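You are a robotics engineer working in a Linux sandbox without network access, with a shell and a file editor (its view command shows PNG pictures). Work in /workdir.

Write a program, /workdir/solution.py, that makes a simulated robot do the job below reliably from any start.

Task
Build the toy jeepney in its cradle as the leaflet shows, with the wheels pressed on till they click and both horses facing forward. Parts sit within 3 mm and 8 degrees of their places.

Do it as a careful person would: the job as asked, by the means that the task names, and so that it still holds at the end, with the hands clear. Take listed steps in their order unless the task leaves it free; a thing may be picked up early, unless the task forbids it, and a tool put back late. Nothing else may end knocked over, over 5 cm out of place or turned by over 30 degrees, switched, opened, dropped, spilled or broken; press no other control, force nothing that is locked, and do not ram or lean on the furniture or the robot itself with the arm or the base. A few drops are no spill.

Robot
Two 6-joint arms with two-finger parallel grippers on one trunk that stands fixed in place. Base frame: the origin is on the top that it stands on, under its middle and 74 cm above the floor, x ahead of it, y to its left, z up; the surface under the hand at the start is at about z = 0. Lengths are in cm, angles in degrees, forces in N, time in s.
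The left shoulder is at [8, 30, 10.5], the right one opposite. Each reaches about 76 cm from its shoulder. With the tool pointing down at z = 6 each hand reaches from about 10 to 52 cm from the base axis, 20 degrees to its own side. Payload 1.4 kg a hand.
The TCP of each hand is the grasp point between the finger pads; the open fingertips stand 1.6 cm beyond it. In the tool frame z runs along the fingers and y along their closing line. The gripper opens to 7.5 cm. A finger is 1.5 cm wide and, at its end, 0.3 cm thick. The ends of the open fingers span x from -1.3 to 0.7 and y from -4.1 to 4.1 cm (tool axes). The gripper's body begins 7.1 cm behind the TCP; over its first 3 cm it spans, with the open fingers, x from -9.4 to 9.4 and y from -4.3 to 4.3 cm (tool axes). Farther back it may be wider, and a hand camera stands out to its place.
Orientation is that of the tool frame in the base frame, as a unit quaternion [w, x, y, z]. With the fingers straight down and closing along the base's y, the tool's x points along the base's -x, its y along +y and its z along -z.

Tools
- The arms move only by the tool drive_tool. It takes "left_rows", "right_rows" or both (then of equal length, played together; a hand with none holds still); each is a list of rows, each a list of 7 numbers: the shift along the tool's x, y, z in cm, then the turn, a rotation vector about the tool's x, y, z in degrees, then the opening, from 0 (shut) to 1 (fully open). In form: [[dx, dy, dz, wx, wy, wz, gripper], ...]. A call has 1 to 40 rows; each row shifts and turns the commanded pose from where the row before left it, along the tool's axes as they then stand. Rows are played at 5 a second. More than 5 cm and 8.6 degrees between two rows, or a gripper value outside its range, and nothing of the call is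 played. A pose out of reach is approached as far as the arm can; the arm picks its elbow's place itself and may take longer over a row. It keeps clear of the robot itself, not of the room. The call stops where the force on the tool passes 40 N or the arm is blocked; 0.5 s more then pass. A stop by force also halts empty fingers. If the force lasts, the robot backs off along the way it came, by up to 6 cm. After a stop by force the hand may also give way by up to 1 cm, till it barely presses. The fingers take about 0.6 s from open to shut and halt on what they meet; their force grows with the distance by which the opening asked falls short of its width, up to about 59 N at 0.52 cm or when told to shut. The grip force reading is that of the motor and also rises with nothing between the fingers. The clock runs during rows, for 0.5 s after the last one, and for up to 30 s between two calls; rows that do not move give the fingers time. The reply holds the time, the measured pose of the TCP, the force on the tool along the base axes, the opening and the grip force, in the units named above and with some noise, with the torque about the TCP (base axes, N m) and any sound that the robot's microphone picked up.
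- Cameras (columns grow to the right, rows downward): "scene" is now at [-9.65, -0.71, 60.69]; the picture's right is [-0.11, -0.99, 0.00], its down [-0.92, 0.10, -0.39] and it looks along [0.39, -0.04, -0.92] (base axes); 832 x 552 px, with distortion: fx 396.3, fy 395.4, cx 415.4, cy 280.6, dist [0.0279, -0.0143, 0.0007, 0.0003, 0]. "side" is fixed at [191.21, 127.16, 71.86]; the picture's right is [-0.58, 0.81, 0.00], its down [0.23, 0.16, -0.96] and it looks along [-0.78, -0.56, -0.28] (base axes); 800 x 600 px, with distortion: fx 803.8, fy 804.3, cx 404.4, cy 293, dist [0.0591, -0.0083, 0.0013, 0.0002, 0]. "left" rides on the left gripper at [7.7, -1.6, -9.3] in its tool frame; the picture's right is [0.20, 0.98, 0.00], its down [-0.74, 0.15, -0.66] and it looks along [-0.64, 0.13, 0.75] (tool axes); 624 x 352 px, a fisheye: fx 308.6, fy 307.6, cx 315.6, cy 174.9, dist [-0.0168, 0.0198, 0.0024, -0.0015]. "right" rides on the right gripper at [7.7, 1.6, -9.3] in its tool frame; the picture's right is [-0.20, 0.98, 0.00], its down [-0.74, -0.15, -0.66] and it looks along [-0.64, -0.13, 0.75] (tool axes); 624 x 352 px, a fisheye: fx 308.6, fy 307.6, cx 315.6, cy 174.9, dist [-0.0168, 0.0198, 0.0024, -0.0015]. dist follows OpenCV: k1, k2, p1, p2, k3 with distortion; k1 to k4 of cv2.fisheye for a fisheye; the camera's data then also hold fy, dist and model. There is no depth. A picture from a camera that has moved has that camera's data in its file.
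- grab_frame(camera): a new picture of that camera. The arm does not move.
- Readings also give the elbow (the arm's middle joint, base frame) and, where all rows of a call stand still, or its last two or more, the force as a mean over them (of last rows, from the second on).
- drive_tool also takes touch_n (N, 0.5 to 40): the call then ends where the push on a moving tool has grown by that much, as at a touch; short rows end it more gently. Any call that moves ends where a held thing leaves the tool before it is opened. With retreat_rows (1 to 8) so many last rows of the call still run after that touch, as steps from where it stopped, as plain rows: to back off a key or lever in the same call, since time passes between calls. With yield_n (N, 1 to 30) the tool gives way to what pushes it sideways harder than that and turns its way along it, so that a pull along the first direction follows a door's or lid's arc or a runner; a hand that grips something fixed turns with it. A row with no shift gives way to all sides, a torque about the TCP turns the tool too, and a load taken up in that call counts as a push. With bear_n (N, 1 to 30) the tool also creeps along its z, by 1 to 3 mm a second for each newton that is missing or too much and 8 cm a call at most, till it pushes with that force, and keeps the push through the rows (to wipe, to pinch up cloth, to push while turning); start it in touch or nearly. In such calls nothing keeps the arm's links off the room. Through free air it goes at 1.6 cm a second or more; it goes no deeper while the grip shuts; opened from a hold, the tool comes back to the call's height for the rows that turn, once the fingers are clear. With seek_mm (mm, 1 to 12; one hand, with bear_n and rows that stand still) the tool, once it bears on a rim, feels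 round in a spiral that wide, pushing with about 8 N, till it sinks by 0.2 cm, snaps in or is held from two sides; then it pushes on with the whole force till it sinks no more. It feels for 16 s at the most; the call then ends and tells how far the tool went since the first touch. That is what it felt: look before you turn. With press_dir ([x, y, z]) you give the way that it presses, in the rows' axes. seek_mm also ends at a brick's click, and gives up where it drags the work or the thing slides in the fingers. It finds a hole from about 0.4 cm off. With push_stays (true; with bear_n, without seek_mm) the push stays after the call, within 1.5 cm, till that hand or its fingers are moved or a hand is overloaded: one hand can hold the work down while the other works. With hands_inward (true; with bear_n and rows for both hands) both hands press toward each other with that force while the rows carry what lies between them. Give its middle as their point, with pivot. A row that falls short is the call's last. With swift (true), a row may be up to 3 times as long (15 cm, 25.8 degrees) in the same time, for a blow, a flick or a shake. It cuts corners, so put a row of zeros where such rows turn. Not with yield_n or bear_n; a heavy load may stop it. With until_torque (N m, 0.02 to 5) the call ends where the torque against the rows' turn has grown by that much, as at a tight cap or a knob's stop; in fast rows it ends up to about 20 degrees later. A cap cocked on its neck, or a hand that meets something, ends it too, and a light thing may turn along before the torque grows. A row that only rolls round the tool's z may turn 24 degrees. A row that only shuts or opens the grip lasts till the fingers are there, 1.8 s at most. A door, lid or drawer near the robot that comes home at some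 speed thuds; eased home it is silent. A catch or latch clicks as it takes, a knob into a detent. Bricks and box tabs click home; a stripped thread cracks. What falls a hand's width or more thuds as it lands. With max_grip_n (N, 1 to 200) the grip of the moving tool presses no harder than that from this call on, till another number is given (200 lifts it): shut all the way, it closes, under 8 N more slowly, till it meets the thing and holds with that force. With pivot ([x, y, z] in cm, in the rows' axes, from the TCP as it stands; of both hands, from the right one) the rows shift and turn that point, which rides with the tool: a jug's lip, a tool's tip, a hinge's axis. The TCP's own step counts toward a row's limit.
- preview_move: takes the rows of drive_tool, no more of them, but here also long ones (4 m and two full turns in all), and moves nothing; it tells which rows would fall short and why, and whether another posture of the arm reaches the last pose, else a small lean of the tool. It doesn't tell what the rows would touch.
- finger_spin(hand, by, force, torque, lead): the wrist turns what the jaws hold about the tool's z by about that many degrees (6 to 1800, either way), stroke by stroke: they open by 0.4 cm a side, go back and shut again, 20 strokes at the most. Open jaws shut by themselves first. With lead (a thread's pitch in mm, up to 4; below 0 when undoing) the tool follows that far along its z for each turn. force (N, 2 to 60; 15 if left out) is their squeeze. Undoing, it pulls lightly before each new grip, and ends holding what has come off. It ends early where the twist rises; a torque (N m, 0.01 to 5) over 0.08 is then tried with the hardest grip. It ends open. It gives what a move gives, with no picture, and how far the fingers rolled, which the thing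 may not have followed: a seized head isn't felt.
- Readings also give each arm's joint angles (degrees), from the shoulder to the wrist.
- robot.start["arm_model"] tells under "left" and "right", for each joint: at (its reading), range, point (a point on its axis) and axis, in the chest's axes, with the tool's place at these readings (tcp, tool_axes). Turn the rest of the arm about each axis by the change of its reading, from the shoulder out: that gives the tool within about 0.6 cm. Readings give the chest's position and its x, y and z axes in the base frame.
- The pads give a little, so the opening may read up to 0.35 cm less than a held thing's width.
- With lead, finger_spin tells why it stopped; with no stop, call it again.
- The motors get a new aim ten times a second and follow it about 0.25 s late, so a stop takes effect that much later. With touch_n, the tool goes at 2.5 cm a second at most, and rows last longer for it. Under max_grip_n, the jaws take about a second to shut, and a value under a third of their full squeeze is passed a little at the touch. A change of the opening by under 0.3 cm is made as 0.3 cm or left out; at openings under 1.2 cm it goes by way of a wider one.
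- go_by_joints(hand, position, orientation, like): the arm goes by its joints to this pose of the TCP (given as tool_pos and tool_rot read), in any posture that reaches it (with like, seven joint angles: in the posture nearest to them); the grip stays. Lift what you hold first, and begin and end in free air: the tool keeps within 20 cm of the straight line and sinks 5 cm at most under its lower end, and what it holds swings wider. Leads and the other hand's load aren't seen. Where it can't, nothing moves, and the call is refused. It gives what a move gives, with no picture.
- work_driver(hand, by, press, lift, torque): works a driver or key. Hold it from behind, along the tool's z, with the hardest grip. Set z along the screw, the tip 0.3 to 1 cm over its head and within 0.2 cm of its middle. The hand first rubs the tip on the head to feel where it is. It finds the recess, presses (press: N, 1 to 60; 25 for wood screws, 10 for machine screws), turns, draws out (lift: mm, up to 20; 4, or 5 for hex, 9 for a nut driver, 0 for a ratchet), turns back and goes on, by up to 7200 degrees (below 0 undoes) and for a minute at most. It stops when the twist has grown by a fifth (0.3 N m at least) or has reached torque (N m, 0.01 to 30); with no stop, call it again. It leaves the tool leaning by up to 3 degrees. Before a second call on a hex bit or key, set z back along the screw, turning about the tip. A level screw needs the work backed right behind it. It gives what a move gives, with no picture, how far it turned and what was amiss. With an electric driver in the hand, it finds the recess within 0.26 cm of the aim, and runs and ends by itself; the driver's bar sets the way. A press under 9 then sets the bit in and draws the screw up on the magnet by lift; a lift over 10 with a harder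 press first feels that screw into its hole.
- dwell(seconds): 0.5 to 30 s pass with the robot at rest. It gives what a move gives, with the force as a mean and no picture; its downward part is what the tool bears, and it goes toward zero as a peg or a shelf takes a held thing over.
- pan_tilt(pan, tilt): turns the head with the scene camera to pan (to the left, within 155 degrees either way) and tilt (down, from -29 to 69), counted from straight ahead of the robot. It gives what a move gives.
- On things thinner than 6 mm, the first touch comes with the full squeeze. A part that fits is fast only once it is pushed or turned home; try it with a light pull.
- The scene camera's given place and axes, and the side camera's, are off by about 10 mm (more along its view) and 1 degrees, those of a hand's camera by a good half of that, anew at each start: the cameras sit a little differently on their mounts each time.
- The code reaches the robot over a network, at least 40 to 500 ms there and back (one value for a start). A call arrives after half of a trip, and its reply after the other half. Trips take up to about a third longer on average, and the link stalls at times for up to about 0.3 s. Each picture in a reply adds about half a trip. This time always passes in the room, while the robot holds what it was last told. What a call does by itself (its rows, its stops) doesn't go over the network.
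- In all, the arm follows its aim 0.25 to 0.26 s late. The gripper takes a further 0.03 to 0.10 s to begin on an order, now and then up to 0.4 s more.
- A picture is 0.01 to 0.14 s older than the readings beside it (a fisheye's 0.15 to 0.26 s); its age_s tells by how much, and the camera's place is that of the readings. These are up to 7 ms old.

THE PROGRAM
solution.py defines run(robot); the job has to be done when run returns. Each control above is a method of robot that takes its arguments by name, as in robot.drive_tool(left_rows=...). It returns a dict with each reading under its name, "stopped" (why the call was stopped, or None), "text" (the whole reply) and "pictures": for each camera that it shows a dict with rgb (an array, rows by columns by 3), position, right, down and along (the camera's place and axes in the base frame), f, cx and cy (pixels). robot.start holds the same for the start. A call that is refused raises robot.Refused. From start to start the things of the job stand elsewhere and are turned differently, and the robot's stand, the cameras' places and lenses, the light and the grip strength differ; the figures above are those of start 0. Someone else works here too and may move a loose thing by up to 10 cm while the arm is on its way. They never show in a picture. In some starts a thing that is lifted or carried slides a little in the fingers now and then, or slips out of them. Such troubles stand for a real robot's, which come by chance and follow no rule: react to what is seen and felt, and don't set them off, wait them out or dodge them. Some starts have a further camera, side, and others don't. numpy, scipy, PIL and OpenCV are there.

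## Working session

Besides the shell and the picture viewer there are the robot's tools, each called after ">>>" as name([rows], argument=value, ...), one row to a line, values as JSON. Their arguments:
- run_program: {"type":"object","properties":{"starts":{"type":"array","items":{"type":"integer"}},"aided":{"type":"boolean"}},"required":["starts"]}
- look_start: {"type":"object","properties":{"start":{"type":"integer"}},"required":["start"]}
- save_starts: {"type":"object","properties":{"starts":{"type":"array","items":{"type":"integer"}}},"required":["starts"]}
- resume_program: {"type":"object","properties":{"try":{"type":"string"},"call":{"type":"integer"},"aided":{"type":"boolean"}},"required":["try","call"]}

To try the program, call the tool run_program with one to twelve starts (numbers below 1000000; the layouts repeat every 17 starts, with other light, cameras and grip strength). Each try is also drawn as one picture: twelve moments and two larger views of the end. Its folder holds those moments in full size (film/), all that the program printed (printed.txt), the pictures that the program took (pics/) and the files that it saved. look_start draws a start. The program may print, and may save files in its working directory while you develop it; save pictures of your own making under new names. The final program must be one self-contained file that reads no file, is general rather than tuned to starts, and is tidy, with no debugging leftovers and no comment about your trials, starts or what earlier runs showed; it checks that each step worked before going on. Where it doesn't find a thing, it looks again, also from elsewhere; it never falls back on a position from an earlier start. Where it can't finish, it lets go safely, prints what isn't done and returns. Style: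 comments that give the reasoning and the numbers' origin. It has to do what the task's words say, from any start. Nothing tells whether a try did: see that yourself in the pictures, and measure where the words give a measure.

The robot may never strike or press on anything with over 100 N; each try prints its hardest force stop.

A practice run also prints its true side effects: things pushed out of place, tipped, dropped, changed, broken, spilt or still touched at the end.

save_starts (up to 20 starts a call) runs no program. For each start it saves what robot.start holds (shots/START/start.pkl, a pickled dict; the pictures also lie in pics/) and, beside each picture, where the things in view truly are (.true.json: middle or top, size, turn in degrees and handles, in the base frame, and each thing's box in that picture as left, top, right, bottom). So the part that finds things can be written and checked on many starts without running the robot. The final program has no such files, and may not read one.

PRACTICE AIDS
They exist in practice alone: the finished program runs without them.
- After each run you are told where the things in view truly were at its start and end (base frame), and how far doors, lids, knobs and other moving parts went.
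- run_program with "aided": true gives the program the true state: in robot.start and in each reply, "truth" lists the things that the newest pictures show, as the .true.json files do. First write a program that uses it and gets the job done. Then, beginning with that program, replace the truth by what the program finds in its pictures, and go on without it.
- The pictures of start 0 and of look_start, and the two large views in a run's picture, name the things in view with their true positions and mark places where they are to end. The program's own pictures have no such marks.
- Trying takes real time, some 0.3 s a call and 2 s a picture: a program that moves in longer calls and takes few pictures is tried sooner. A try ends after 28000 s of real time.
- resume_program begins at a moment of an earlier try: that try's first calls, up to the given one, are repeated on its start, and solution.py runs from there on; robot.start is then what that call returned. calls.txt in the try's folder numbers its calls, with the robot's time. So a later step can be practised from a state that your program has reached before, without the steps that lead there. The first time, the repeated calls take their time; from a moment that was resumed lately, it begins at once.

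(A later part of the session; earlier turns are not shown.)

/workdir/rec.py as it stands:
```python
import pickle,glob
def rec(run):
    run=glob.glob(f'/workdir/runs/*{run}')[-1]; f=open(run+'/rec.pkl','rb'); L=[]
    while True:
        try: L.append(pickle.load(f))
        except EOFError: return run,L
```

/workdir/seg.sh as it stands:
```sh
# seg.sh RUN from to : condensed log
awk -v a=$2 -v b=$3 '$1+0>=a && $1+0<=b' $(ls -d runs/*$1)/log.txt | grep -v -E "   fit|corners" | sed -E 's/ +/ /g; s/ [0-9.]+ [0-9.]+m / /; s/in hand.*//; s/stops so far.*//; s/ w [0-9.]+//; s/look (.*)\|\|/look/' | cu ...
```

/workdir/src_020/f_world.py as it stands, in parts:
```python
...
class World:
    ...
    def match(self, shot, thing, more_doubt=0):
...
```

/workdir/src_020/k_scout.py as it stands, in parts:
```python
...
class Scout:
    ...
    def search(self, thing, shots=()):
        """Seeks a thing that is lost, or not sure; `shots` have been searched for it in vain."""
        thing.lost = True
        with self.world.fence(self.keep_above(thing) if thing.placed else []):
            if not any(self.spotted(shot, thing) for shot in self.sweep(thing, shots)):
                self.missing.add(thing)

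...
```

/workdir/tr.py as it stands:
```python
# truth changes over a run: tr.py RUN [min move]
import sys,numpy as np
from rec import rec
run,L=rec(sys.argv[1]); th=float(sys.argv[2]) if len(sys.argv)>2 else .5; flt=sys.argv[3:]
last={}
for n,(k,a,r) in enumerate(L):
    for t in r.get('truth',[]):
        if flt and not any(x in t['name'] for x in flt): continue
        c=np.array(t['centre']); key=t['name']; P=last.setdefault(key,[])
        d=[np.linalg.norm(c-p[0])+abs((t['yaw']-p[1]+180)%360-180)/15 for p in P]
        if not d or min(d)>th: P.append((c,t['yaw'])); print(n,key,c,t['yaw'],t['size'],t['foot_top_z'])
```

```bash
cd /workdir && cat src/f_world.py
```

```text
# ----------------------------------------------------------------------------------------------
# The world: which things there are, finding them in pictures, and following them.
# ----------------------------------------------------------------------------------------------
Shot = collections.namedtuple("Shot", "hand q width view")

KEY_COLOUR = {"leaflet": PAPER, "chassis": BLACK, "left board": WOOD, "right board": WOOD, "roof": BLUE,
              "bonnet": RED, "bench": GREEN, "sign": CREAM, "wheel": BLACK, "panel": YELLOW, "windscreen": RED,
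              "horse": GLINT}
HALF_TURN = flat(0, 0, np.pi)
LOOK_ALIKE_TURNED = ("bench", "sign", "panel", "windscreen")     # by that half turn
ON_TABLE = spread((2, 2, 0.03), (0.2, 0.2, 12))
PROPPED = spread((0, 0, 0.6), (8, 8, 0))        # the further doubt about a part that lies on others
MODEL_ERROR = np.diag(spread(0.015, 0.1) ** 2)      # what no number of pictures averages out
SIZE_ERROR = 0.04       # cm; blur swells or shrinks an outline, which passes for a change of distance
NUDGED = [spread((0.25, 0.25, 0.1), (1, 1, 2)), spread((1, 1, 0.3), (3, 3, 10))]
SLID = [spread((0.3, 0.02, 0.3), (0.5, 6, 0.5)), spread((0.8, 0.05, 0.8), (2, 20, 2))]
GOOD_SCORE = 0.35
LEGIBLE = 0.62      # the correlation with the sign's word; stripes and edges stay below it
# Plain shapes fit on scraps of other things, so they have to fit better to count as found.
SCORE_TO_FIND = collections.defaultdict(lambda: 0.42, sign=0.62, bench=0.5, leaflet=0.55)


def quaternion_pose(reading, name):
    return pose(Rotation.from_quat(np.roll(reading[name + "_tool_rot"], -1)).as_matrix(), reading[name + "_tool_pos"])


class World:
    def __init__(self, start):
        self.belief, self.things, self.hands, self.fenced_off = Belief(), [], {}, []
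        for name in ("left", "right"):
            hand = self.hands[name] = Hand(self.belief, start["arm_model"][name])
            picture = start["pictures"][name]
            axes = Rotation.from_matrix(np.c_[picture["right"], picture["down"], picture["along"]]).as_matrix()
            hand.name, hand.tints = name, []
            View(picture, hand.tints)
            hand.camera = Thing(self.belief, "camera")
            hand.camera.put(hand, inv(quaternion_pose(start, name)) @ pose(axes, picture["position"]), spread(0.5, 0.6))
        self.fixtures = [(POLE, np.eye(4))] + [(FOOT, shift(hand.links.foot)) for hand in self.hands.values()]

    def add(self, kind):
        self.things.append(Thing(self.belief, kind))
        return self.things[-1]

    def bodies(self, without=()):
        return self.fixtures + [(t.shape, t.pose) for t in self.things if t.known and t not in without]

    def obstacles(self, without=()):
        """A thing that is lost may well be about where it was, so that place is shunned too."""
        things = [t for t in self.things if t.placed and not any(link in without for link in t.chain)]
        return self.fixtures + self.fenced_off + [(t.shape, t.pose) for t in things]

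    @contextlib.contextmanager
    def fence(self, bodies):
        """For a while, these count as obstacles too."""
        self.fenced_off = bodies
        try:
            yield
        finally:
            self.fenced_off = []

    def on_table(self, places, margin):
        """The table surely spans the outline round all that stands on it."""
        corners = np.vstack([apply(T, shape.skin) for shape, T in self.bodies()])
        outline = cv2.convexHull(corners[corners[:, 2] < 1.5, :2].astype(np.float32))
        return np.array([cv2.pointPolygonTest(outline, (float(x), float(y)), True) > margin for x, y, _ in places])

    def scene(self, hand, without=()):
        """All that the hand's camera may see, in its frame."""
        to_camera, mount = inv(hand.camera.pose), inv(hand.camera.local)
        own = [(SLIDES, mount)] + [(hand.shape, mount)] * (hand not in without)
        return own + [(shape, to_camera @ T) for shape, T in self.bodies(without)]

    def match(self, shot, thing, more_doubt=0):
        shot.hand.stand_at(shot.q, shot.width)
        T, rows = self.belief.between(shot.hand.camera, thing)
        cov = self.belief.doubt(rows) + MODEL_ERROR + more_doubt
        sight = (thing.shape.centre - inv(T)[:3, 3]) * SIZE_ERROR / thing.shape.radius
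        cov[:3, :3] += np.outer(sight, sight)
        scene = [(thing.shape, T)] + self.scene(shot.hand, [thing])
        match = Match(shot.view, scene, cov)
        match.rows, match.cov, match.scene = rows, cov, scene
        return match

    def track(self, shot, thing, match=None):
        """Corrects the belief by this picture. True if the thing is where it should be, False if
        it is not, None if the picture can't tell."""
        match = match or self.match(shot, thing)
        found = bool(match.score > GOOD_SCORE and match.surprise < 6)
        trace("track", self, shot, thing, match, found)
        if found:
            self.belief.learn(match.rows, match.cov, match.step, match.info)
            return True
        # A board that has been moved still covers most of its old place; its long edges decide.
        if thing in self.hands.values() or not match.length:
            return None
        gone = match.length > 250 if thing.kind.endswith("board") else presence(shot.view, match.scene) < 0.5
        return False if gone else None

    def follow(self, shot, thing):
        """Tracks a thing that may have been nudged, or may have slid in the fingers. It takes a good
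        view to make out that the chassis has moved in its cradle."""
        match = self.match(shot, thing)
        if match.length > 250 * (thing.kind == "chassis") and (match.score < 0.55 or match.surprise > 4):
            sigmas = SLID if isinstance(thing.holder, Hand) else NUDGED
            if thing.holder is None:        # on the table it stays level, and the cradle has little play
                sigmas = [sigma * (1, 1, 0, 0, 0, 1) for sigma in sigmas[:1 if thing.kind == "chassis" else 2]]
            other, sigma = max(((self.match(shot, thing, thing.noise(sigma)), sigma) for sigma in sigmas), key=lambda pair: pair[0].amount)
            if other.score > max(0.45, match.score + (0.12 if match.surprise < 4 else -0.02)) and other.amount > 0.9 * match.amount:
                thing.loosen(sigma)
                match = None
        return self.track(shot, thing, match)

    def clearness(self, shot, thing):
        """The length (px) of the thing's edges that the picture should show."""
        shot.hand.stand_at(shot.q, shot.width)
        scene = [(thing.shape, inv(shot.hand.camera.pose) @ thing.pose)] + self.scene(shot.hand, [thing])
        return Edges(shot.view, scene, 3, most=60).length

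    def track_in(self, shots, thing):
        """Tracks a thing through the clearest of these pictures."""
        for shot in sorted(shots, key=lambda shot: -self.clearness(shot, thing))[:4]:
            self.track(shot, thing)

    def read_sign(self, shot, sign):
        """Whether the sign's word can be read; if it stands on its head, the belief is set right."""
        shot.hand.stand_at(shot.q, shot.width)
        upright, inverted = lettering(shot.view, inv(shot.hand.camera.pose) @ sign.pose)
        legible = max(upright, inverted) > LEGIBLE and abs(upright - inverted) > 0.1
        trace("read", upright, inverted)
        if legible and inverted > upright:
            sign.turn(pose(rot([np.pi, 0, 0]), 2 * sign.shape.centre))
        return legible

    def blobs(self, shot, thing):
        """Patches of the thing's colour that nothing known accounts for: (merit, place on the table)."""
        hand, view, stride = shot.hand, shot.view, 2
        hand.stand_at(shot.q, shot.width)
        camera, classes = hand.camera.pose, view.classes[0][::stride, ::stride].astype(int)
        colour = KEY_COLOUR[thing.kind]
        rows, columns = np.nonzero(classes[..., colour] > 150)
        pixels = np.c_[columns, rows] * stride
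        rays = view.rays(pixels)
        down = -(rays @ camera[2, :3])
        distance = (camera[2, 3] - thing.shape.centre[2]) / np.maximum(down, 1e-3)
        places = apply(camera, rays * distance[:, None])
        keep = np.flatnonzero(view.shows(pixels) & (np.linalg.norm(places[:, :2] - (25, 20), axis=1) < 85))
        expected = cast(self.scene(hand, [thing]), rays[keep])[2]
        taken = keep[(expected != TABLE) & ((expected != WOOD) | (colour in (WOOD, GLINT)))]

        def with_rim(i):
            mask = np.zeros(classes.shape[:2], np.uint8)
            mask[rows[i], columns[i]] = 1
            return cv2.dilate(mask, np.ones((3, 3)))
        keep = keep[with_rim(taken)[rows[keep], columns[keep]] == 0]        # known things are a little off
        area = np.sort(thing.shape.hi.max(0) - thing.shape.lo.min(0))[1:].prod()
        area /= 6 if thing.kind == "panel" else 1       # little more than its rail is yellow
        # In cold light the boards look yellow, and in warm light yellow looks like wood.
        for by in (-100, 0, 180) if colour in (YELLOW, CREAM) else (-255,):
            keep = keep[(classes[..., colour] - classes[..., WOOD])[rows[keep], columns[keep]] > by]
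            labels = cv2.connectedComponents(with_rim(keep))[1][rows[keep], columns[keep]]
            for label in np.flatnonzero(np.bincount(labels) > 5):
                i = keep[labels == label]
                share = (distance[i] ** 2).sum() * (stride / view.focal[0]) ** 2 / area
                if 0.08 < share < 2.5:
                    yield np.sqrt(len(i)) * min(share, 0.8, 0.8 / share), np.median(places[i, :2], axis=0)

    def let_down(self, thing, T):
        """How a part would rest on the things that are there, if on a bare table it had the pose T."""
        skin, middle = apply(T, thing.shape.skin), apply(T, thing.shape.centre)
        floor = heights(self.bodies([thing]), skin)
        if (floor < skin[:, 2] + 0.1).all():
            return T
        levers = np.c_[np.ones(len(skin)), (skin - middle)[:, :2]]
        rise, *slope = linprog((1, 0, 0), -levers, skin[:, 2] - floor, bounds=[(None, None), (-0.8, 0.8), (-0.8, 0.8)]).x
        return shift(middle + rise * UP) @ pose(rot([slope[1], -slope[0], 0])) @ shift(-middle) @ T

    def fit_at(self, shot, thing, shape, place, rests):
        """The best match for a thing whose colour shows at `place`, and that lies in one of these
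        ways, turned anyhow. The sign, or a part that has fallen, may lie on other things."""
        shot.hand.stand_at(shot.q, shot.width)
        others, rng, tries = self.scene(shot.hand, [thing]), np.random.default_rng(0), []
        (camera, by_camera), loose = shot.hand.camera.locate(), max(0.8, shape.radius / 5)
        eye, spot = camera[:3, 3], np.r_[place, thing.shape.centre[2]]
        coloured = 5.2 * UP if thing.kind == "panel" else thing.shape.centre

        def behind(point, height):      # the point at that height on the same line of sight
            return eye + (point - eye) * (eye[2] - height) / (eye[2] - point[2])

        def to_sight(T):
            return shift(behind(spot, apply(T, coloured)[2]) - apply(T, coloured))

        def ways_to_lie(on_table):
            on_table = T = plain = to_sight(on_table) @ on_table
            for _ in range(3 if thing.kind == "sign" or (thing.placed and thing.kind in FACES) else 0):
                T = self.let_down(thing, on_table)
                on_table = to_sight(T) @ on_table
            return [(plain, False)] if np.allclose(T, plain) else [(plain, True), (to_sight(T) @ T, True)]
        for rest in rests:
            half_turn, turned = thing.kind in LOOK_ALIKE_TURNED and rest[2, 2] > 0.9, []
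            for T, propped in (way for yaw in np.arange(0, 180 if half_turn else 360, 30) * DEG
                               for way in ways_to_lie(flat(*place, yaw) @ rest)):
                own = adjoint(pose(T[:3, :3].T))
                cov = own @ np.diag((spread((loose, loose, 0.1), (1, 1, 12)) + propped * PROPPED) ** 2) @ own.T
                cov += self.belief.doubt(adjoint(inv(T) @ camera) @ by_camera)
                step, merit, _ = rough_step(shot.view, [(shape, inv(camera) @ T)] + others, cov, rng)
                turned.append((merit, inv(camera) @ T @ twist(step), cov, rest, propped))
            tries += sorted(turned, key=lambda t: -t[0])[:4]
        matches = []
        for _, T, cov, rest, propped in tries:
            match = Match(shot.view, [(shape, T)] + others, cov / 3)
            T = camera @ match.pose
            middle = behind(apply(T, shape.centre), apply(rest, shape.centre)[2])
            match.shot, match.propped = shot, propped
            match.legible = thing.kind == "sign" and match.score > GOOD_SCORE and max(lettering(shot.view, match.pose)) > LEGIBLE
            match.lying = T if propped else flat(*middle[:2], yaw_of(T @ inv(rest))) @ rest
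            matches.append(match)
        return max(matches, key=lambda match: (match.legible, match.evidence))

    def fit_horse(self, shots, place):
        """The score (a correlation) and the pose of the horse that best explains these pictures of a
        place on the table. Its edges hardly show there, so its faces are compared."""
        moves = np.array([(x, y, 0) for x in range(-18, 19) for y in range(-18, 19) if np.hypot(x, y) <= 18])     # mm
        pictures, best = [], (0, None)
        for shot in shots:
            shot.hand.stand_at(shot.q, shot.width)
            camera = shot.hand.camera.pose
            points, axes = window(camera[:3, 3], place, 48)
            seen = apply(inv(camera), points)
            pixels = shot.view.project(seen)
            bare = (cast(self.scene(shot.hand), unit(seen).reshape(-1, 3))[1] < 0).reshape(97, 97) & shot.view.shows(pixels)
            bare = minimum_filter(bare, 9)
            red, green, blue = np.moveaxis(np.log(shot.view.colours(pixels) + 10), -1, 0)
            looks = np.dstack([3 * green - 1.5 * (red + blue), green])
            looks = np.clip(looks - (np.median(looks[bare], axis=0) if bare.any() else 0), -0.6, 0.3) * bare[..., None]
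            pictures.append((camera[:3, 3], sharpened(looks), *np.rint(moves @ axes.T + 18).astype(int).T))
        for turn, yaw in itertools.product([(0, 0, 0), *TUMBLED["horse"]], np.arange(0, 360, 10) * DEG):
            T, scores = flat(*place[:2], yaw) @ resting("horse", turn), 0
            for eye, picture, columns, rows in pictures:
                alike = cv2.matchTemplate(picture, mirror_image(SHAPES["horse"], T, eye, place), cv2.TM_CCORR_NORMED)
                alike = 0.2 * alike + 0.8 * cv2.dilate(alike, np.ones((7, 7)))      # the cameras may be 3 mm off
                scores = scores + alike[rows, columns] / len(pictures)
            if scores.max() > best[0]:
                best = scores.max(), shift(moves[scores.argmax()] / 10) @ T
        trace("horse", self, shots, place, best)
        return best

    def find(self, thing, shots, rests, shape=None, where=None):
        """Searches the pictures for a thing that lies on the table, at places that `where` allows.
        Gives the score of the find, or 0."""
        thing.lost = True
        blobs = [(merit, k, place) for k, shot in enumerate(shots) for merit, place in self.blobs(shot, thing)
                 if where is None or where(place)]
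        matches, tried = [], []
        for _, k, place in sorted(blobs, key=lambda blob: -blob[0]):
            if not any(j == k and np.linalg.norm(place - other) < 1 for j, other in tried):
                tried.append((k, place))
                matches.append(self.fit_at(shots[k], thing, shape or thing.shape, place, rests))
                trace("fit", self, shots[k], thing, matches[-1], place)
            good = [match.legible if thing.kind == "sign" else match.score > 0.5 for match in matches]
            if sum(good) > 1 or len(tried) == (14 if thing.kind == "sign" else 8):
                break
        matches = [match for match in matches if match.legible or (match.score > SCORE_TO_FIND[thing.kind] and match.evidence > 1)]
        best = max(matches, key=lambda match: (match.legible, match.evidence), default=None)
        if best is None:
            return 0
        thing.put(None, best.lying, ON_TABLE + best.propped * PROPPED)
        thing.found_loose = True
        best.shot.hand.stand_at(best.shot.q, best.shot.width)
        T, rows = self.belief.between(best.shot.hand.camera, thing)
        cov, info = self.belief.doubt(rows) + MODEL_ERROR, best.info / 4
        step = np.linalg.solve(np.linalg.inv(cov) + info, info @ untwist(inv(T) @ best.pose))
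        self.belief.learn(rows, cov, step, info)
        return best.score
```

View /workdir/v/m.jpg

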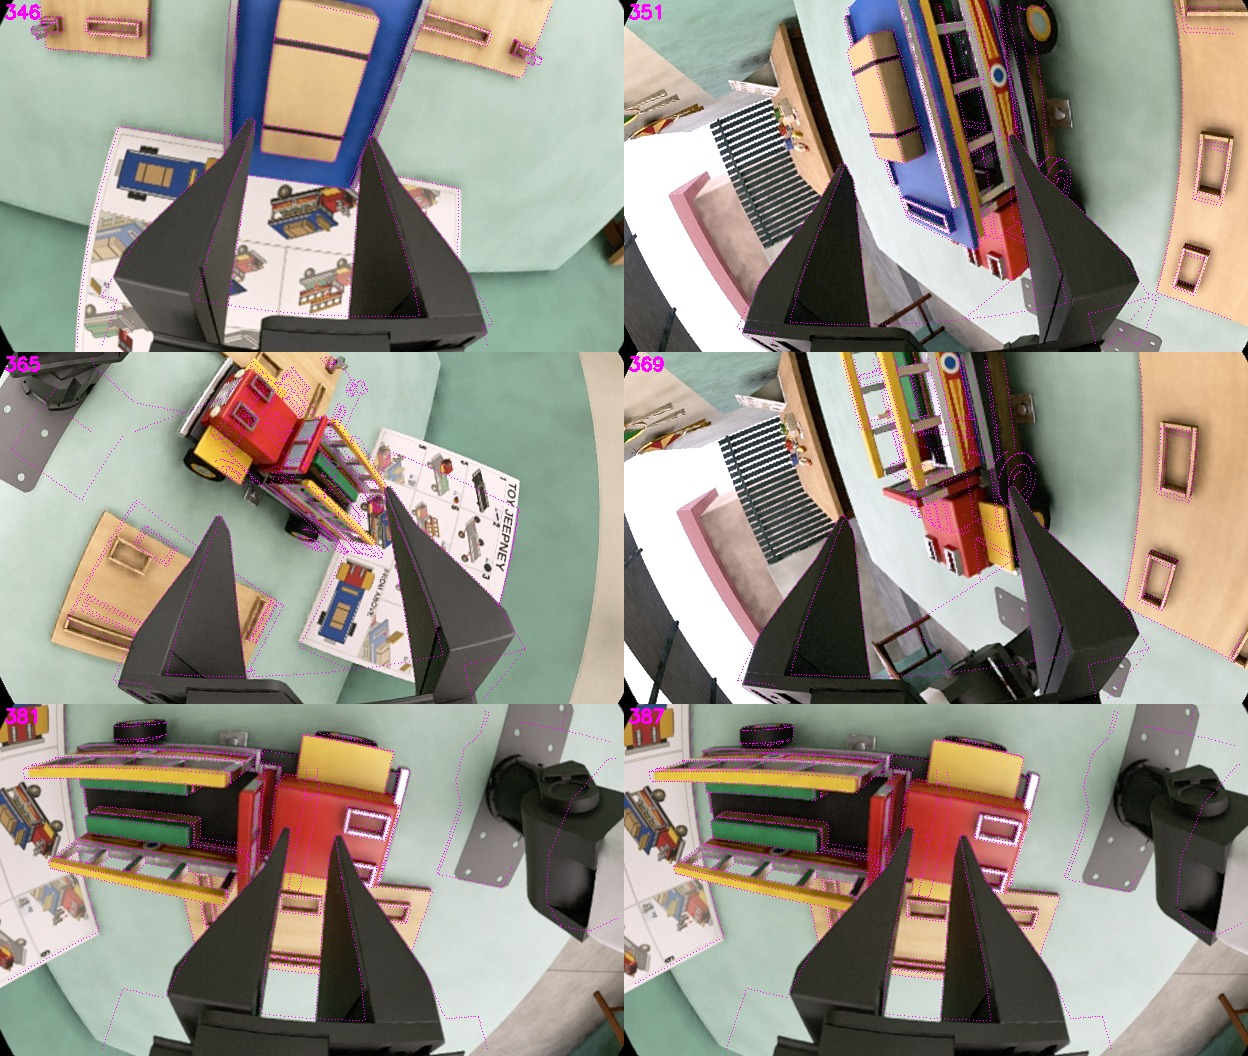

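```bash
cd /workdir && cat src/e_belief.py; sed -n '/^def rough_step/,$p' src/c_vision.py
```

```text
# ----------------------------------------------------------------------------------------------
# Belief. One Kalman filter holds the arms' errors and the poses of all things. So every picture
# also calibrates the arm, and the doubt about "this part, seen from that slot" is always known.
# ----------------------------------------------------------------------------------------------
def spread(cm, degrees):
    return np.r_[np.broadcast_to(cm, 3), np.broadcast_to(degrees, 3) * DEG]


class Belief:
    SIZE = 200

    def __init__(self):
        self.cov, self.members, self.used = np.zeros((self.SIZE, self.SIZE)), [], 0

    def enrol(self, member, count):
        self.members.append(member)
        self.used += count
        return slice(self.used - count, self.used)

    def rewrite(self, slot, rows, noise):
        """The errors in `slot` become `rows` times the present errors, plus fresh noise."""
        self.cov[slot] = rows @ self.cov
        self.cov[:, slot] = self.cov @ rows.T
        self.cov[slot, slot] += noise

    def between(self, a, b):
        """The pose of b in the frame of a, and how it depends on the errors."""
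        (A, by_a), (B, by_b) = a.locate(), b.locate()
        T = inv(A) @ B
        return T, by_b - adjoint(inv(T)) @ by_a

    def doubt(self, rows):
        return rows @ self.cov @ rows.T

    def learn(self, rows, cov, step, info):
        """Takes in a fit that began with covariance `cov`, made `step` and brought `info`."""
        gain = self.cov @ rows.T
        change = gain @ np.linalg.solve(cov, step)
        self.cov -= gain @ np.linalg.solve(np.eye(len(step)) + info @ cov, info) @ gain.T
        self.cov = (self.cov + self.cov.T) / 2
        for member in self.members:
            member.nudge(change[member.slot])


class Thing:
    """A body whose pose is reckoned in its holder's frame: table (None), hand or other thing."""

    def __init__(self, belief, kind):
        self.belief, self.kind, self.shape = belief, kind, SHAPES.get(kind)
        self.slot = belief.enrol(self, 6)
        self.holder, self.local = None, None
        self.lost = self.handled = self.found_loose = False

    @property
    def chain(self):
        """The things that carry it, from the table or hand on, and then itself."""
        return [*self.holder.chain, self] if isinstance(self.holder, Thing) else [self]

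    @property
    def placed(self):
        """It has a pose, even if only the one where it was last seen."""
        return self.chain[0].local is not None

    @property
    def known(self):
        return self.placed and not any(link.lost for link in self.chain)

    @property
    def pose(self):
        return self.local if self.holder is None else self.holder.pose @ self.local

    @property
    def tumbled(self):
        return bool(self.pose[2, 2] < 0.8)

    def locate(self):
        T, rows = (np.eye(4), np.zeros((6, Belief.SIZE))) if self.holder is None else self.holder.locate()
        rows = adjoint(inv(self.local)) @ rows
        rows[:, self.slot] += np.eye(6)
        return T @ self.local, rows

    def nudge(self, step):
        if self.local is not None:
            self.local = self.local @ twist(step)

    def noise(self, sigma):
        """The covariance, in its own axes, for these deviations along its holder's axes.
        A thing in a hand turns about the pads."""
        turn = adjoint(inv(self.local) @ shift(PAD if isinstance(self.holder, Hand) else self.local[:3, 3]))
        return turn @ np.diag(sigma ** 2) @ turn.T

    def put(self, holder, local, sigma):
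        """Forgets what was known and starts afresh."""
        self.holder, self.local, self.lost = holder, local, False
        self.belief.rewrite(self.slot, np.zeros((6, Belief.SIZE)), self.noise(sigma))

    def hand_to(self, holder, sigma):
        """Changes the holder; the thing stays where it is, within `sigma`."""
        self.local, rows = self.locate() if holder is None else self.belief.between(holder, self)
        self.holder = holder
        self.belief.rewrite(self.slot, rows, self.noise(sigma))

    def gripped_by(self, hand, grip, sigma):
        """The pads centre the thing and turn it into line with them; the rest of its pose stays."""
        kept, (T, rows) = np.array([1, 0, 1, 0, 1, 0]), self.belief.between(hand, self)
        off = untwist(shift(-PAD) @ T @ grip @ shift(PAD))
        self.holder, self.local, self.handled = hand, shift(PAD) @ twist(kept * off) @ shift(-PAD) @ inv(grip), True
        rows = adjoint(inv(self.local) @ shift(PAD)) @ np.diag(kept) @ adjoint(shift(-PAD) @ T) @ rows
        self.belief.rewrite(self.slot, rows, self.noise(sigma))

    def turn(self, T):
        """It is where it was thought to be, but turned in a way that its outline doesn't show."""
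        self.local = self.local @ T
        self.belief.rewrite(self.slot, adjoint(inv(T)) @ np.eye(Belief.SIZE)[self.slot], 0)

    def fall(self):
        """It has left the fingers and lies somewhere below them."""
        T = self.pose
        self.holder, self.local, self.lost = None, shift(-apply(T, self.shape.a)[:, 2].min() * UP) @ T, True

    def loosen(self, sigma):
        self.belief.cov[self.slot, self.slot] += self.noise(sigma)


class Hand:
    """Where the fingers truly are, given the joint readings. The errors are those of the joints'
    zeros, their sag under gravity, the arm's foot, and a rest that changes with the posture."""
    DRIFT = spread(0.08, 0.2)
    MASSES = np.array([1.3, 1.0, 0.7, 0.8]) * 0.098     # upper arm, forearm, wrist, hand; N m per cm

    def __init__(self, belief, model):
        self.belief, self.links = belief, Linkage(model)
        self.slot = belief.enrol(self, 24)
        self.errors, self.q, self.width = np.zeros(24), None, None
        zero, sag = np.full(6, 2.0 * DEG), np.array([0, 0.1, 0.15, 0.6, 0.6, 0.6]) * DEG
        belief.cov[self.slot, self.slot] = np.diag(np.r_[zero, sag, spread(0.2, 0.3), self.DRIFT] ** 2)

    def nudge(self, step):
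        self.errors += step

    def stand_at(self, q, width):
        if self.q is not None and q is not self.q:
            kept = 0.98 * np.exp(-np.linalg.norm(q - self.q) / 0.5)
            drift = slice(self.slot.stop - 6, self.slot.stop)
            self.errors[18:] *= kept
            self.belief.rewrite(drift, kept * np.eye(Belief.SIZE)[drift], np.diag(self.DRIFT ** 2) * (1 - kept ** 2))
        self.q, self.width = q, width

    def torques(self, q):
        T, joints, _ = self.links.forward(q + 1e-4 * np.eye(7, 6, -1))
        heights = np.c_[(joints[:, :2, 2] + joints[:, 1:3, 2]) / 2, joints[:, 3, 2], (T @ [1, 0, -9, 1])[:, 2]]
        return (heights[0] - heights[1:]) @ self.MASSES * 1e4

    def bias(self, q):
        return self.errors[:6] + self.errors[6:12] * self.torques(q)

    def pose_at(self, q):
        return twist(self.errors[12:18]) @ self.links.forward(q + self.bias(q))[0][0] @ twist(self.errors[18:])

    def postures(self, T):
        """Joint readings and their room for many true tool poses; good to a few millimetres."""
        return self.links.inverse(inv(twist(self.errors[12:18])) @ T, self.bias(self.q))

    def posture(self, T):
        """The same for one pose, but exact."""
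        q, T = self.q, inv(twist(self.errors[12:18])) @ T @ inv(twist(self.errors[18:]))
        for _ in range(3):
            (q,), (room,) = self.links.inverse(T, self.bias(q))
        return q, room

    @property
    def pose(self):
        return self.pose_at(self.q)

    @property
    def shape(self):
        return hand_shape(round(self.width, 2))

    def locate(self):
        T, by_joint = self.pose, self.links.jacobian(self.q + self.bias(self.q))
        rows = np.zeros((6, Belief.SIZE))
        rows[:, self.slot] = np.c_[by_joint, by_joint * self.torques(self.q), adjoint(inv(T)), np.eye(6)]
        return T, rows
def rough_step(view, scene, cov, rng):
    """Searches within `cov` for the step that best brings the colours to their sides of the edges.
    Gives the step, its merit (0..1) and the width (px) of the edges that were used."""
    edges = Edges(view, scene, 3, most=130)
    use = edges.plain
    if use.sum() < 6:
        return np.zeros(6), 0, 0
    pixels, normal, flow, (inner, outer) = edges.pixels[use], edges.normal[use], edges.flow[use], edges.colour[:, use]
    blur = int(np.clip(min(edges.doubt(cov) / 3, pixels.std(0).mean() / 5), 1, 5))
    mean, spread, stiffness = np.zeros(6), 2 * cov, np.linalg.inv(cov)
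    for count in (400, 150, 150, 150, 150):
        steps = np.vstack([mean, mean + rng.standard_normal((count, 6)) @ np.linalg.cholesky(spread).T])
        moved = pixels + (steps @ flow.reshape(-1, 6).T).reshape(len(steps), -1, 2)
        merit = (view.suits(moved - (blur + 0.5) * normal, inner, blur) *
                 view.suits(moved + (blur + 0.5) * normal, outer, blur)) @ edges.trust[use] / edges.trust[use].sum()
        best = steps[np.argsort(0.001 * ((steps @ stiffness) * steps).sum(1) - merit)[:20]]
        mean, spread = best.mean(0), 0.8 * np.cov(best.T) + 0.2 * spread
    return best[0], merit.max(), blur


class Match:
    """The pose of a scene's first thing, which is expected there within the covariance `cov`."""
    LEAST = 10          # edge points needed to say anything
    EDGE_ERROR = 0.6    # px; neighbouring points share their errors, so at most 40 count in full

    def __init__(self, view, scene, cov):
        (shape, start), others = scene[0], scene[1:]
        self.pose, self.score, self.length = start, 0, 0
        edges = Edges(view, scene, 3)
        if len(edges.pixels) < self.LEAST:
            return
        doubt, rng, scale = edges.doubt(cov), np.random.default_rng(0), 1
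        if edges.length < 15 + 4 * doubt:       # a scrap of a thing fits in too many places
            return
        while doubt * scale > 2.5:
            step, _, blur = rough_step(view, [(shape, self.pose)] + others, cov * scale ** 2, rng)
            self.pose, scale = self.pose @ twist(step), min(scale / 3, 1.5 * blur / doubt)

        # Rounded edges and errors of the shapes come to about 0.5 mm, which is a pixel at 14 cm.
        stiffness = np.linalg.inv(cov)
        coarse = np.clip(14 / np.median(np.linalg.norm(apply(start, edges.points), axis=1)), 1, 2)
        for reach in coarse * np.array((5, 3.5, 2.5) if doubt > 1.2 else (3.5, 2.5)):
            if self.pose is not start:
                edges = Edges(view, [(shape, self.pose)] + others, 3)
            if len(edges.pixels) < self.LEAST:
                return
            offset, quality = edges.find(view, reach)
            weight = quality * np.sqrt(edges.trust)
            weight *= min(1, 40 / (weight.sum() + 1e-9)) / (coarse * self.EDGE_ERROR) ** 2
            so_far, step = untwist(inv(start) @ self.pose), np.zeros(6)
            for _ in range(5):
                robust = weight / (1 + (3 * (offset - edges.across @ step) / reach) ** 2) ** 2
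                self.info = (edges.across.T * robust) @ edges.across
                step = np.linalg.solve(self.info + stiffness, edges.across.T @ (robust * offset) - stiffness @ so_far)
            self.pose = self.pose @ twist(step)
        fits = quality * np.exp(-((offset - edges.across @ step) / coarse) ** 2 / 2)
        self.step = untwist(inv(start) @ self.pose)
        self.surprise = np.sqrt(self.step @ stiffness @ self.step)      # in standard deviations
        self.score = np.average(fits, weights=edges.trust)
        self.length = edges.length

    @property
    def evidence(self):
        """Edges that are laid anywhere on a busy picture score up to about 0.25."""
        return (self.score - 0.25) * np.sqrt(self.length)

    @property
    def amount(self):
        """How much of the picture it explains. A wrong pose may score well by hiding most of its edges."""
        return (self.score - 0.25) * self.length
```

```bash
cd /workdir && cat dumps.py; cat ov.py | head -n 50; cat replay.py
```

```text
from load import *
def dump(name,run='018'):
    s,n=name.split('_'); return pickle.load(open(f'/tmp/rp/{run}_start{s}_{n}.pkl','rb'))
def ck(name,k,run='018'): return pickle.load(open(f'/workdir/runs/{run}_start{name}/ck_{k}.pkl','rb'))[0]
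# overlays of looks: ov.py run n1 n2 ... [x=scale] [c=x,y,w,h] [raw] [cols=3]
from load import *
a=sys.argv[2:]; o=dict(x.split('=') for x in a if '=' in x); run=glob.glob(f'/workdir/runs/*{sys.argv[1]}')[-1]; ims=[]; ns=[x for x in a if x.isdigit()]
sc=float(o.get('x',1)); crop=eval(o['c']) if 'c' in o else None
for n in ns:
    im,lens,scene=pickle.load(open(f'{run}/o{int(n):04d}.pkl','rb')); lens.image=im
    ims.append(draw(None,Shot(None,None,None,lens),sc,crop,float(o.get('g',.75)),[] if 'raw' in a else [(Shape(s),T) for s,T in scene]))
mont(ims,int(o.get('cols',3)),ns)
# SRC=src_NNN python replay.py RUN n1 n2 .. : replays a recorded run from the nearest checkpoint, dumps (builder, shot, things) at the looks of these calls
import os,sys; os.environ['OMP_NUM_THREADS']=os.environ['OPENBLAS_NUM_THREADS']='1'
import devrun,load
from devrun import *
name=sys.argv[1]; want=sorted(map(int,sys.argv[2:])); d=glob.glob(f'/workdir/runs/*{name}')[-1]
def records():
    f=open(d+'/rec.pkl','rb')
    while True:
        try: yield pickle.load(f)
        except EOFError: return
class Done(BaseException): pass
class Replay:
    class Refused(Exception): pass
    def __init__(s): s.it=records(); s.start=next(s.it)[2]; s.n=0; s.truth=s.start.get('truth',[])
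    def skip(s,n):
        while s.n<n: r=next(s.it)[2]; s.n+=1; s.truth=r.get('truth',s.truth)
    def __getattr__(s,k):
        if k.startswith('__'): raise AttributeError(k)
        def call(**a):
            if s.n>=want[-1]: raise Done
            kk,aa,r=next(s.it); s.n+=1; s.truth=r.get('truth',s.truth)
            if kk!=k or any(np.shape(a[x])!=np.shape(aa.get(x)) for x in a): print('DIVERGED at',s.n,kk,k); raise Done
            return r
        return call
R=Replay(); os.makedirs('/tmp/rp',exist_ok=True)
def hook(what,*a):
    if what=='look' and R.n in want:
        B=a[0]
        for arm in B.arms.values(): arm.robot=None
        pickle.dump((B,a[1],a[2],R.truth),open(f'/tmp/rp/{name}_{R.n}.pkl','wb')); print('dumped',R.n)
        for arm in B.arms.values(): arm.robot=R
TR['hook']=hook; Space.route=devrun._route
cks=[(int(l.split()[3]),int(l.split()[1])) for l in open(d+'/log.txt') if l.startswith('CHECKPOINT')]
cks=[c for c in cks if c[0]<want[0]]
try:
    if not cks: load.run(R)
    n,k0=max(cks); B,_=pickle.load(open(f'{d}/ck_{k0}.pkl','rb')); R.skip(n)
    for arm in B.arms.values(): arm.robot=R
    parts=list(B.seats)
    for k in range(k0,14):
        if k==8:
            for small in parts[-3:]: B.fetch_early(small)
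        if k==12 and 'jolt' in open('/workdir/'+os.environ.get('SRC','src')+'/n_builder.py').read(): B.make_good([B.roof,B.sign])
        B.mount(parts[k])
    B.make_good(parts[6:])
except (Done,Defeat): pass
```

```bash
cd /workdir && cat > t130.py <<'E'
import glob,re,sys
for d in sorted(glob.glob('runs/019_start*')+glob.glob('runs/020_start*')):
    hand=None; out=[]
    for l in open(d+'/log.txt'):
        m=re.match(r' *(\d+) +\S+ +\S+m ([lr]) rows',l)
        if m: hand=m[2]
        if ' look ' in l and hand=='r':
            n=l.split()[0]; a=l.split('look')[1].split('||'); items=a[0].split(',')
            bad=sum(int(i.split('/')[-1]) for i in items if '!' in i and '/' in i); good=sum(int(i.split('/')[-1]) for i in items if '!' not in i and '/' in i and 'hand' not in i)
            e=re.search(r'err (\S+) (\S+) (\S+)',l); out.append(f"{n}:{good}/{bad}"+(f" e{max(abs(float(x)) for x in e.groups()):.1f}" if e else ''))
    print(d[5:],len(out),' | '.join(out[:7]))
E
python t130.py | cut -c1-220
```

```text
019_start153 29 27:1653/75 e0.4 | 45:2493/0 e0.1 | 58:1677/0 e0.0 | 302:2294/0 e0.1 | 304:933/0 e0.2 | 306:1190/0 e0.2 | 308:1276/0 e0.2
019_start155 5 452:0/0 | 485:0/0 | 518:232/0 | 528:0/0 | 564:114/0
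019_start156 22 384:1349/0 e0.2 | 386:1679/0 e0.2 | 388:1767/0 e0.2 | 392:1709/0 e0.2 | 394:2037/0 e0.1 | 403:2052/0 e0.2 | 567:204/0
019_start157 23 23:9506/0 | 37:1141/0 | 39:101/0 | 49:1318/0 | 57:2334/247 e12.6 | 280:590/520 | 286:157/0
019_start158 3 367:2015/306 e2.6 | 505:613/0 | 511:442/0
019_start161 10 489:158/0 | 510:0/0 | 512:0/0 | 532:692/513 | 557:1073/70 e0.7 | 559:873/75 e0.7 | 561:807/87 e0.7
019_start162 23 280:982/0 e0.4 | 282:1166/0 e0.4 | 284:1276/0 e0.4 | 288:1356/0 e0.4 | 290:1414/0 e0.3 | 299:1264/0 e0.3 | 408:1405/84 e0.1
019_start165 10 359:1949/915 e0.0 | 420:466/0 e0.1 | 422:1528/232 e0.3 | 430:2339/125 e0.1 | 432:401/0 e0.1 | 434:1351/190 e0.1 | 436:656/215 e0.1
019_start166 23 25:2119/0 e0.2 | 441:2085/1049 e0.1 | 514:1798/390 e3.2 | 526:1776/47 | 649:0/0 | 651:125/0 | 653:243/0
019_start167 51 31:2436/0 e0.1 | 151:2537/0 e0.1 | 230:1592/0 e0.3 | 233:1630/0 e0.3 | 238:2097/0 e0.4 | 240:2171/0 e0.2 | 242:2205/0 e0.2
019_start168 19 288:1581/0 e0.4 | 290:1829/0 e0.3 | 292:1881/0 e0.3 | 296:1756/0 e0.3 | 298:2213/0 e0.4 | 306:2182/0 e0.4 | 424:481/0
019_start169 12 26:3114/0 | 365:1504/1137 e0.1 | 367:2109/1031 e0.1 | 409:1200/0 e0.2 | 411:1256/0 e0.2 | 413:1269/0 e0.3 | 417:1321/0 e0.2
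020_start171 5 351:2213/678 e3.8 | 365:89/225 e2.6 | 367:229/1798 e2.5 | 369:785/1212 e2.7 | 406:343/0
020_start173 6 399:1215/0 e0.2 | 401:1575/0 e0.2 | 403:1697/0 e0.2 | 407:1677/0 e0.1 | 409:2421/0 e0.2 | 418:2346/0 e0.1
020_start174 0 
020_start175 6 26:1904/0 e0.2 | 32:1811/0 e0.1 | 421:1840/0 e0.1 | 423:2766/0 e0.1 | 425:2475/304 e0.1 | 427:2230/0 e0.1
020_start176 2 171:941/1457 e0.1 | 242:3009/0 e0.1
020_start177 9 26:1843/0 e0.1 | 295:3501/0 e0.1 | 301:1377/0 e0.1 | 304:1439/0 e0.1 | 308:1493/0 e0.1 | 310:1994/0 e0.1 | 319:1777/0 e0.2
020_start179 7 268:2448/0 e0.4 | 300:1002/0 e0.2 | 302:1190/0 e0.2 | 304:1284/0 e0.2 | 308:1382/0 e0.3 | 310:2234/0 e0.2 | 317:2030/0 e0.2
020_start180 22 28:3764/0 | 30:0/0 | 245:1823/0 | 265:109/0 | 283:1548/0 | 295:1234/0 | 317:0/0
020_start181 1 277:2231/225 e0.0
020_start183 0 
020_start186 7 377:2463/249 e0.1 | 409:875/0 e0.2 | 411:1157/0 e0.2 | 413:1202/0 e0.2 | 417:1280/0 e0.2 | 419:1284/0 e0.1 | 428:1126/0 e0.2
020_start191 0 
```

```bash
cd /workdir && bash seg.sh 020_start180 205 262 150 | grep -v " rows " | cut -c1-150 | head -n 60; echo ...; bash seg.sh 020_start180 372 384 150 | head -n 20; sed -n '/^class Shape/,/^def /p' src/a_geom.py
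```

```text
 205 seated 0.01 0.01 0.00 | -0.0 0.1 -0.1 
 205 seated 0.01 0.01 0.00 | -0.0 0.1 -0.1 
 207 look true -4.4 -0.0 7.9 yaw 0 err -0.00 -0.02 -0.07
 207 LEFT windscreen -0.01 -0.12 -0.03 | -1.4 0.1 0.2
 207 MOVE bonnet left cost 3.5 grip -2.10 0.00 3.20 | 0.0 180.0 0.0 skew 0 0 0 to chassis
 209 look true -9.3 38.4 2.0 yaw 112 err -0.11 -0.11 0.04
 211 look true -9.3 38.4 2.0 yaw 112 err -0.12 -0.11 0.04
 214 gripped 5.54 of 5.46 off 0.14 0.12 0.05 | -0.0 0.2 0.2
 216 look true -9.3 38.6 3.5 yaw 112 err -0.11 -0.23 0.03
 218 look true -8.8 -0.0 9.7 yaw 0 err -0.15 -0.04 -0.05
 220 look true -8.7 0.1 8.1 yaw -1 err -0.15 -0.02 -0.16
 220 hover 0.01 0.03 1.17 | -0.1 -0.2 -0.2 
 221 peck -0.00 0.04 0.49 | -0.2 0.3 -0.3 aim 0.00 0.00 0.00 
 222 seated -0.05 0.04 0.06 | 0.0 -0.1 -0.0 
 222 seated -0.05 0.04 0.06 | 0.0 -0.1 -0.0 
 224 look true -8.7 0.1 6.8 yaw -1 err -0.17 -0.01 -0.07
 224 LEFT bonnet -0.01 0.04 -0.05 | 0.1 -0.2 -0.1
 226 look hand 0.72/0.5/924, chassis 0.39/1.1/352, left board 0.55/1.0/777 
 228 look true 6.3 -6.4 0.4 yaw -144 err 4.83 24.42 2.57
 230 look hand 0.79/0.5/950, chassis 0.44/0.3/382, wheel 0.45/1.5/253, left board 0.52/1.0/745 
 232 look hand 0.81/0.4/960, left board 0.48/0.8/442 
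 234 look hand 0.64/0.4/935, chassis 0.38/0.6/184, left board 0.71/1.0/354 
 236 look hand 0.63/0.4/953, chassis 0.41/1.7/936, bench 0.65/1.3/455, bench 0.57/1.2/310, wheel 0.57/2.1/331, windscreen 0.38/1.7/237, left board 0.7
 238 look hand 0.82/0.5/949, chassis! 0.34/1.0/443, wheel 0.56/2.0/294, left board 0.56/1.5/551 
 240 look hand 0.72/0.4/942, chassis 0.75/1.3/203, wheel 0.58/1.4/147, bench 0.83/0.5/61, right board 0.55/0.9/761 
 242 look true 6.3 -6.4 0.4 yaw -144 err -0.04 0.06 -0.06
 242 read
 242 read
 245 look sign 0.88/1.0/89, hand 0.65/0.3/910, bonnet 0.55/1.5/621, chassis 0.47/1.4/483, wheel 0.48/1.5/254, right board 0.71/0.6/376 
 248 look true 6.3 -6.4 0.4 yaw -144 err 0.00 0.04 -0.03
 248 read
 248 read
 250 look sign 0.83/0.4/117, hand 0.84/0.5/950 
 252 look hand 0.84/0.5/955, left board 0.47/0.7/79 
 254 look hand 0.69/0.4/886, bonnet 0.62/1.1/555, wheel 0.64/2.2/345, chassis! 0.33/1.3/298, windscreen 0.60/1.7/257, bench 0.72/1.2/64, right board 0
 256 look true 6.3 -6.4 0.4 yaw -144 err 5.51 -12.08 1.12
 256 read
 256 read
 258 look sign! 0.17/1.6/37, hand 0.70/0.4/945, chassis 0.45/1.8/146, right board 0.60/1.0/1001 
 260 look hand 0.76/0.5/925, chassis 0.39/1.5/460, right board 0.59/0.9/722 
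 262 look true 6.3 -6.4 0.4 yaw -144 err -0.06 -0.01 0.07
 262 read
 262 read
...
 372 look hand 0.77/0.4/924, chassis 0.67/0.6/25, right board 0.57/1.8/604, roof 0.36/1.7/463 
 373 l rows 8 lag 0.14 -0.04 -0.10 | -0.2 0.4 0.2 F 2 -2 2 
 374 look true 6.3 -6.4 0.4 yaw -144 err -12.90 -17.66 1.07
 375 l rows 23 lag 0.09 0.13 -0.61 | -0.1 -0.1 0.2 F 3 -3 -4 
 376 r rows 31 lag 0.04 -0.14 -0.04 | 0.0 0.3 -0.4 F 0 -5 -4 
 377 look hand 0.74/0.4/817, roof 0.68/1.4/199 
 378 r rows 31 lag 0.08 -0.01 -0.05 | -0.2 -0.1 0.5 F -1 2 -2 
 379 l rows 27 lag -0.25 -0.12 -0.21 | 0.1 -0.1 -0.2 F 2 -2 2 
 380 look true 6.3 -6.4 0.4 yaw -144 err -18.27 -31.08 3.92
 380 read
 380 read
 380 early horse 0.20 0.20
 380 early horse 0.32 0.32
 380 MOVE panel left cost 0.1 grip -0.25 0.00 5.87 | 0.0 170.0 0.0 skew 0 0 0 to chassis
 381 l rows 10 lag -0.02 -0.03 -0.01 | -0.9 0.2 -0.3 F -3 2 -2 
 382 look true -1.6 -24.7 3.9 yaw -2 err 0.10 -0.03 -0.07
 383 l rows 4 lag -0.09 -0.03 -0.00 | -0.4 0.1 -0.3 F 1 0 1 
 384 look true -1.6 -24.7 3.9 yaw -2 err 0.12 -0.03 -0.06
class Shape:
    """The faces of some solids, for casting rays, and their edges, for matching with pictures."""

    def __init__(self, solids):
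        self.solids = solids
        normals, offsets, colours, first, edges = [], [], [], [], []
        for index, (a, b, colour, smooth) in enumerate(solids):
            n, k = len(a), sum(map(len, normals))
            a1, b1 = np.roll(a, -1, 0), np.roll(b, -1, 0)
            N = unit(np.vstack([np.cross(b1 - a, b - a1), np.cross(a, a1).sum(0), np.cross(b, b1).sum(0)]))
            on = np.vstack([(a + a1 + b + b1) / 4, a.mean(0), b.mean(0)])
            N *= np.sign(((on - (a + b).mean(0) / 2) * N).sum(1))[:, None]
            normals.append(N)
            offsets.append((N * on).sum(1))
            colours += list(np.broadcast_to(colour, n + 2))
            first.append(k)
            for i in range(n):
                edges += [(a[i], a1[i], k + i, k + n, False, index), (b[i], b1[i], k + i, k + n + 1, False, index),
                          (a[i], b[i], k + i, k + (i - 1) % n, smooth, index)]
        self.normal, self.offset = np.vstack(normals), np.concatenate(offsets)
        self.colour, self.first = np.array(colours), np.array(first + [len(colours)])
        self.a, self.b, self.face1, self.face2, self.smooth, self.owner = map(np.array, zip(*edges))
        corners = [np.vstack(s[:2]) for s in solids]
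        self.lo, self.hi = np.array([c.min(0) for c in corners]), np.array([c.max(0) for c in corners])
        self.centre = (self.lo.min(0) + self.hi.max(0)) / 2
        self.radius = np.linalg.norm(self.hi.max(0) - self.centre)

    def cast(self, eye, rays):
        """Distance to the first face that each unit ray meets (inf for none), and that face."""
        depth, face = np.full(len(rays), np.inf), np.zeros(len(rays), int)
        step = 1 / (rays.T + 1e-12)
        near, far = np.zeros((len(self.lo), len(rays))), np.inf
        for k in range(3):
            t0, t1 = np.outer(self.lo[:, k] - eye[k], step[k]), np.outer(self.hi[:, k] - eye[k], step[k])
            near, far = np.maximum(near, np.minimum(t0, t1)), np.minimum(far, np.maximum(t0, t1))
        in_bounds = near <= far
        for s in np.flatnonzero(in_bounds.any(1)):
            i, f = np.flatnonzero(in_bounds[s]), slice(self.first[s], self.first[s + 1])
            slope = rays[i] @ self.normal[f].T + 1e-12
            t = (self.offset[f] - self.normal[f] @ eye) / slope
            entries = np.where(slope < 0, t, -np.inf)
            entry = entries.max(1)
            hit = (entry < np.where(slope > 0, t, np.inf).min(1)) & (entry > 0) & (entry < depth[i])
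            depth[i[hit]], face[i[hit]] = entry[hit], entries[hit].argmax(1) + self.first[s]
        return depth, face

    def distance(self, P):
        """Distance of points from the shape: exact for boxes, else it errs on the small side."""
        to_faces = np.maximum.reduceat(P @ self.normal.T - self.offset, self.first[:-1], axis=1)
        to_box = sum(np.maximum(np.abs(P[:, k, None] - (lo + hi) / 2) - (hi - lo) / 2, 0) ** 2
                     for k, (lo, hi) in enumerate(zip(self.lo.T, self.hi.T)))
        return np.where(to_faces > 0, np.maximum(to_faces, np.sqrt(to_box)), to_faces).min(1)

    def skin(self):
        """Points along all edges, about a centimetre apart."""
        spacing = 1.2
        counts = np.ceil(np.linalg.norm(self.b - self.a, axis=1) / spacing).astype(int) + 1
        P = np.vstack([np.linspace(a, b, n) for a, b, n in zip(self.a, self.b, counts)])
        cells = np.rint(P / (0.7 * spacing))
        outer_first = np.argsort(-np.linalg.norm(P - self.centre, axis=1))
        return P[outer_first][np.unique(cells[outer_first], axis=0, return_index=True)[1]]
```

```bash
cd /workdir && export OMP_NUM_THREADS=1 OPENBLAS_NUM_THREADS=1 && python tr.py 020_start180 0.3 sign 2>&1 | cut -c1-160 | head; bash seg.sh 020_start180 1 64 150 | grep -v " rows " | cut -c1-130 | head -n 40;  grep -E "^ *[0-9]+ .* read" runs/020_start180/log.txt | head -n 12 | cut -c1-100; SRC=src_020 python ov.py 020_start180 242 245 248 262 cols=2 raw 2>&1 | tail -n 5
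```

```text
0 route sign [37.4 26.5  1.3] -147.0 [0.7, 5.2, 2.6] [0.0, 2.6]
129 route sign [37.9 28.1  1.3] -147.0 [0.7, 5.2, 2.6] [0.0, 2.6]
131 route sign [37.8 28.7  0.3] 11.0 [0.7, 5.2, 2.6] [0.0, 0.7]
133 route sign [37.8 28.8  0.3] 44.0 [0.7, 5.2, 2.6] [0.0, 0.7]
134 route sign [37.5 28.7  0.3] 50.0 [0.7, 5.2, 2.6] [0.0, 0.7]
135 route sign [37.5 28.6  0.4] -135.0 [0.7, 5.2, 2.6] [0.0, 0.7]
136 route sign [37.5 28.7  0.4] -143.0 [0.7, 5.2, 2.6] [0.0, 0.7]
 23 look hand 0.65/1.8/932, hand 0.90/0.7/870, hand 0.70/0.6/963, hand 0.86/0.6/862, chassis 0.66/0.6/1009, chassis 0.66/2.2/796, 
 25 look true -9.5 -40.1 1.5 yaw 132 err 0.33 -0.20 0.03
 28 look roof 0.54/0.6/2105, roof 0.58/1.6/1659, hand 0.76/1.8/625 
 30 look hand 0.88/0.4/805 
 33 look hand 0.86/0.5/965 
 35 look hand 0.80/0.3/923, chassis! 0.07/0.4/37, left board 0.55/2.5/885 
 37 look hand 0.74/0.5/943, right board! 0.24/2.8/221 
 39 look hand 0.77/0.4/952, right board 0.45/1.3/85 
 41 look hand 0.80/0.5/632, roof 0.59/1.2/708 
 43 look hand 0.66/0.4/948 
 45 look hand 0.58/0.4/915, chassis 0.43/1.4/630, left board 0.79/2.1/289 
 47 look hand 0.84/0.4/953, roof 0.51/2.9/67 
 49 look hand 0.83/0.3/956 
 51 look hand 0.81/0.3/943, left board 0.45/2.7/298, bench! 0.19/1.5/280, bench! 0.18/0.9/239 
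 54 look hand 0.70/0.7/790 
 56 look hand 0.83/0.5/964, left board 0.72/1.4/123 
 58 look true 6.3 -8.5 1.3 yaw -147 err 7.97 30.60 -0.35
 60 look hand 0.70/0.3/877 
 62 look hand 0.77/0.6/777, roof 0.39/0.9/637 
 62 MOVE wheel left cost 0.5 grip 0.00 0.05 0.90 | -127.3 127.3 0.0 skew 0 0 0 to chassis
 64 look true -5.6 14.7 3.0 yaw -3 err -0.03 0.07 0.02
 242  517.7  31.0m    read
 242  517.7  31.0m    read
 248  541.1  32.2m    read
 248  541.1  32.2m    read
 256  559.7  33.0m    read
 256  559.7  33.0m    read
 262  572.9  33.6m    read
 262  572.9  33.6m    read
 270  606.1  34.8m    read
 270  606.1  34.8m    read
 274  613.8  35.1m    read
 276  620.8  35.4m    read
```

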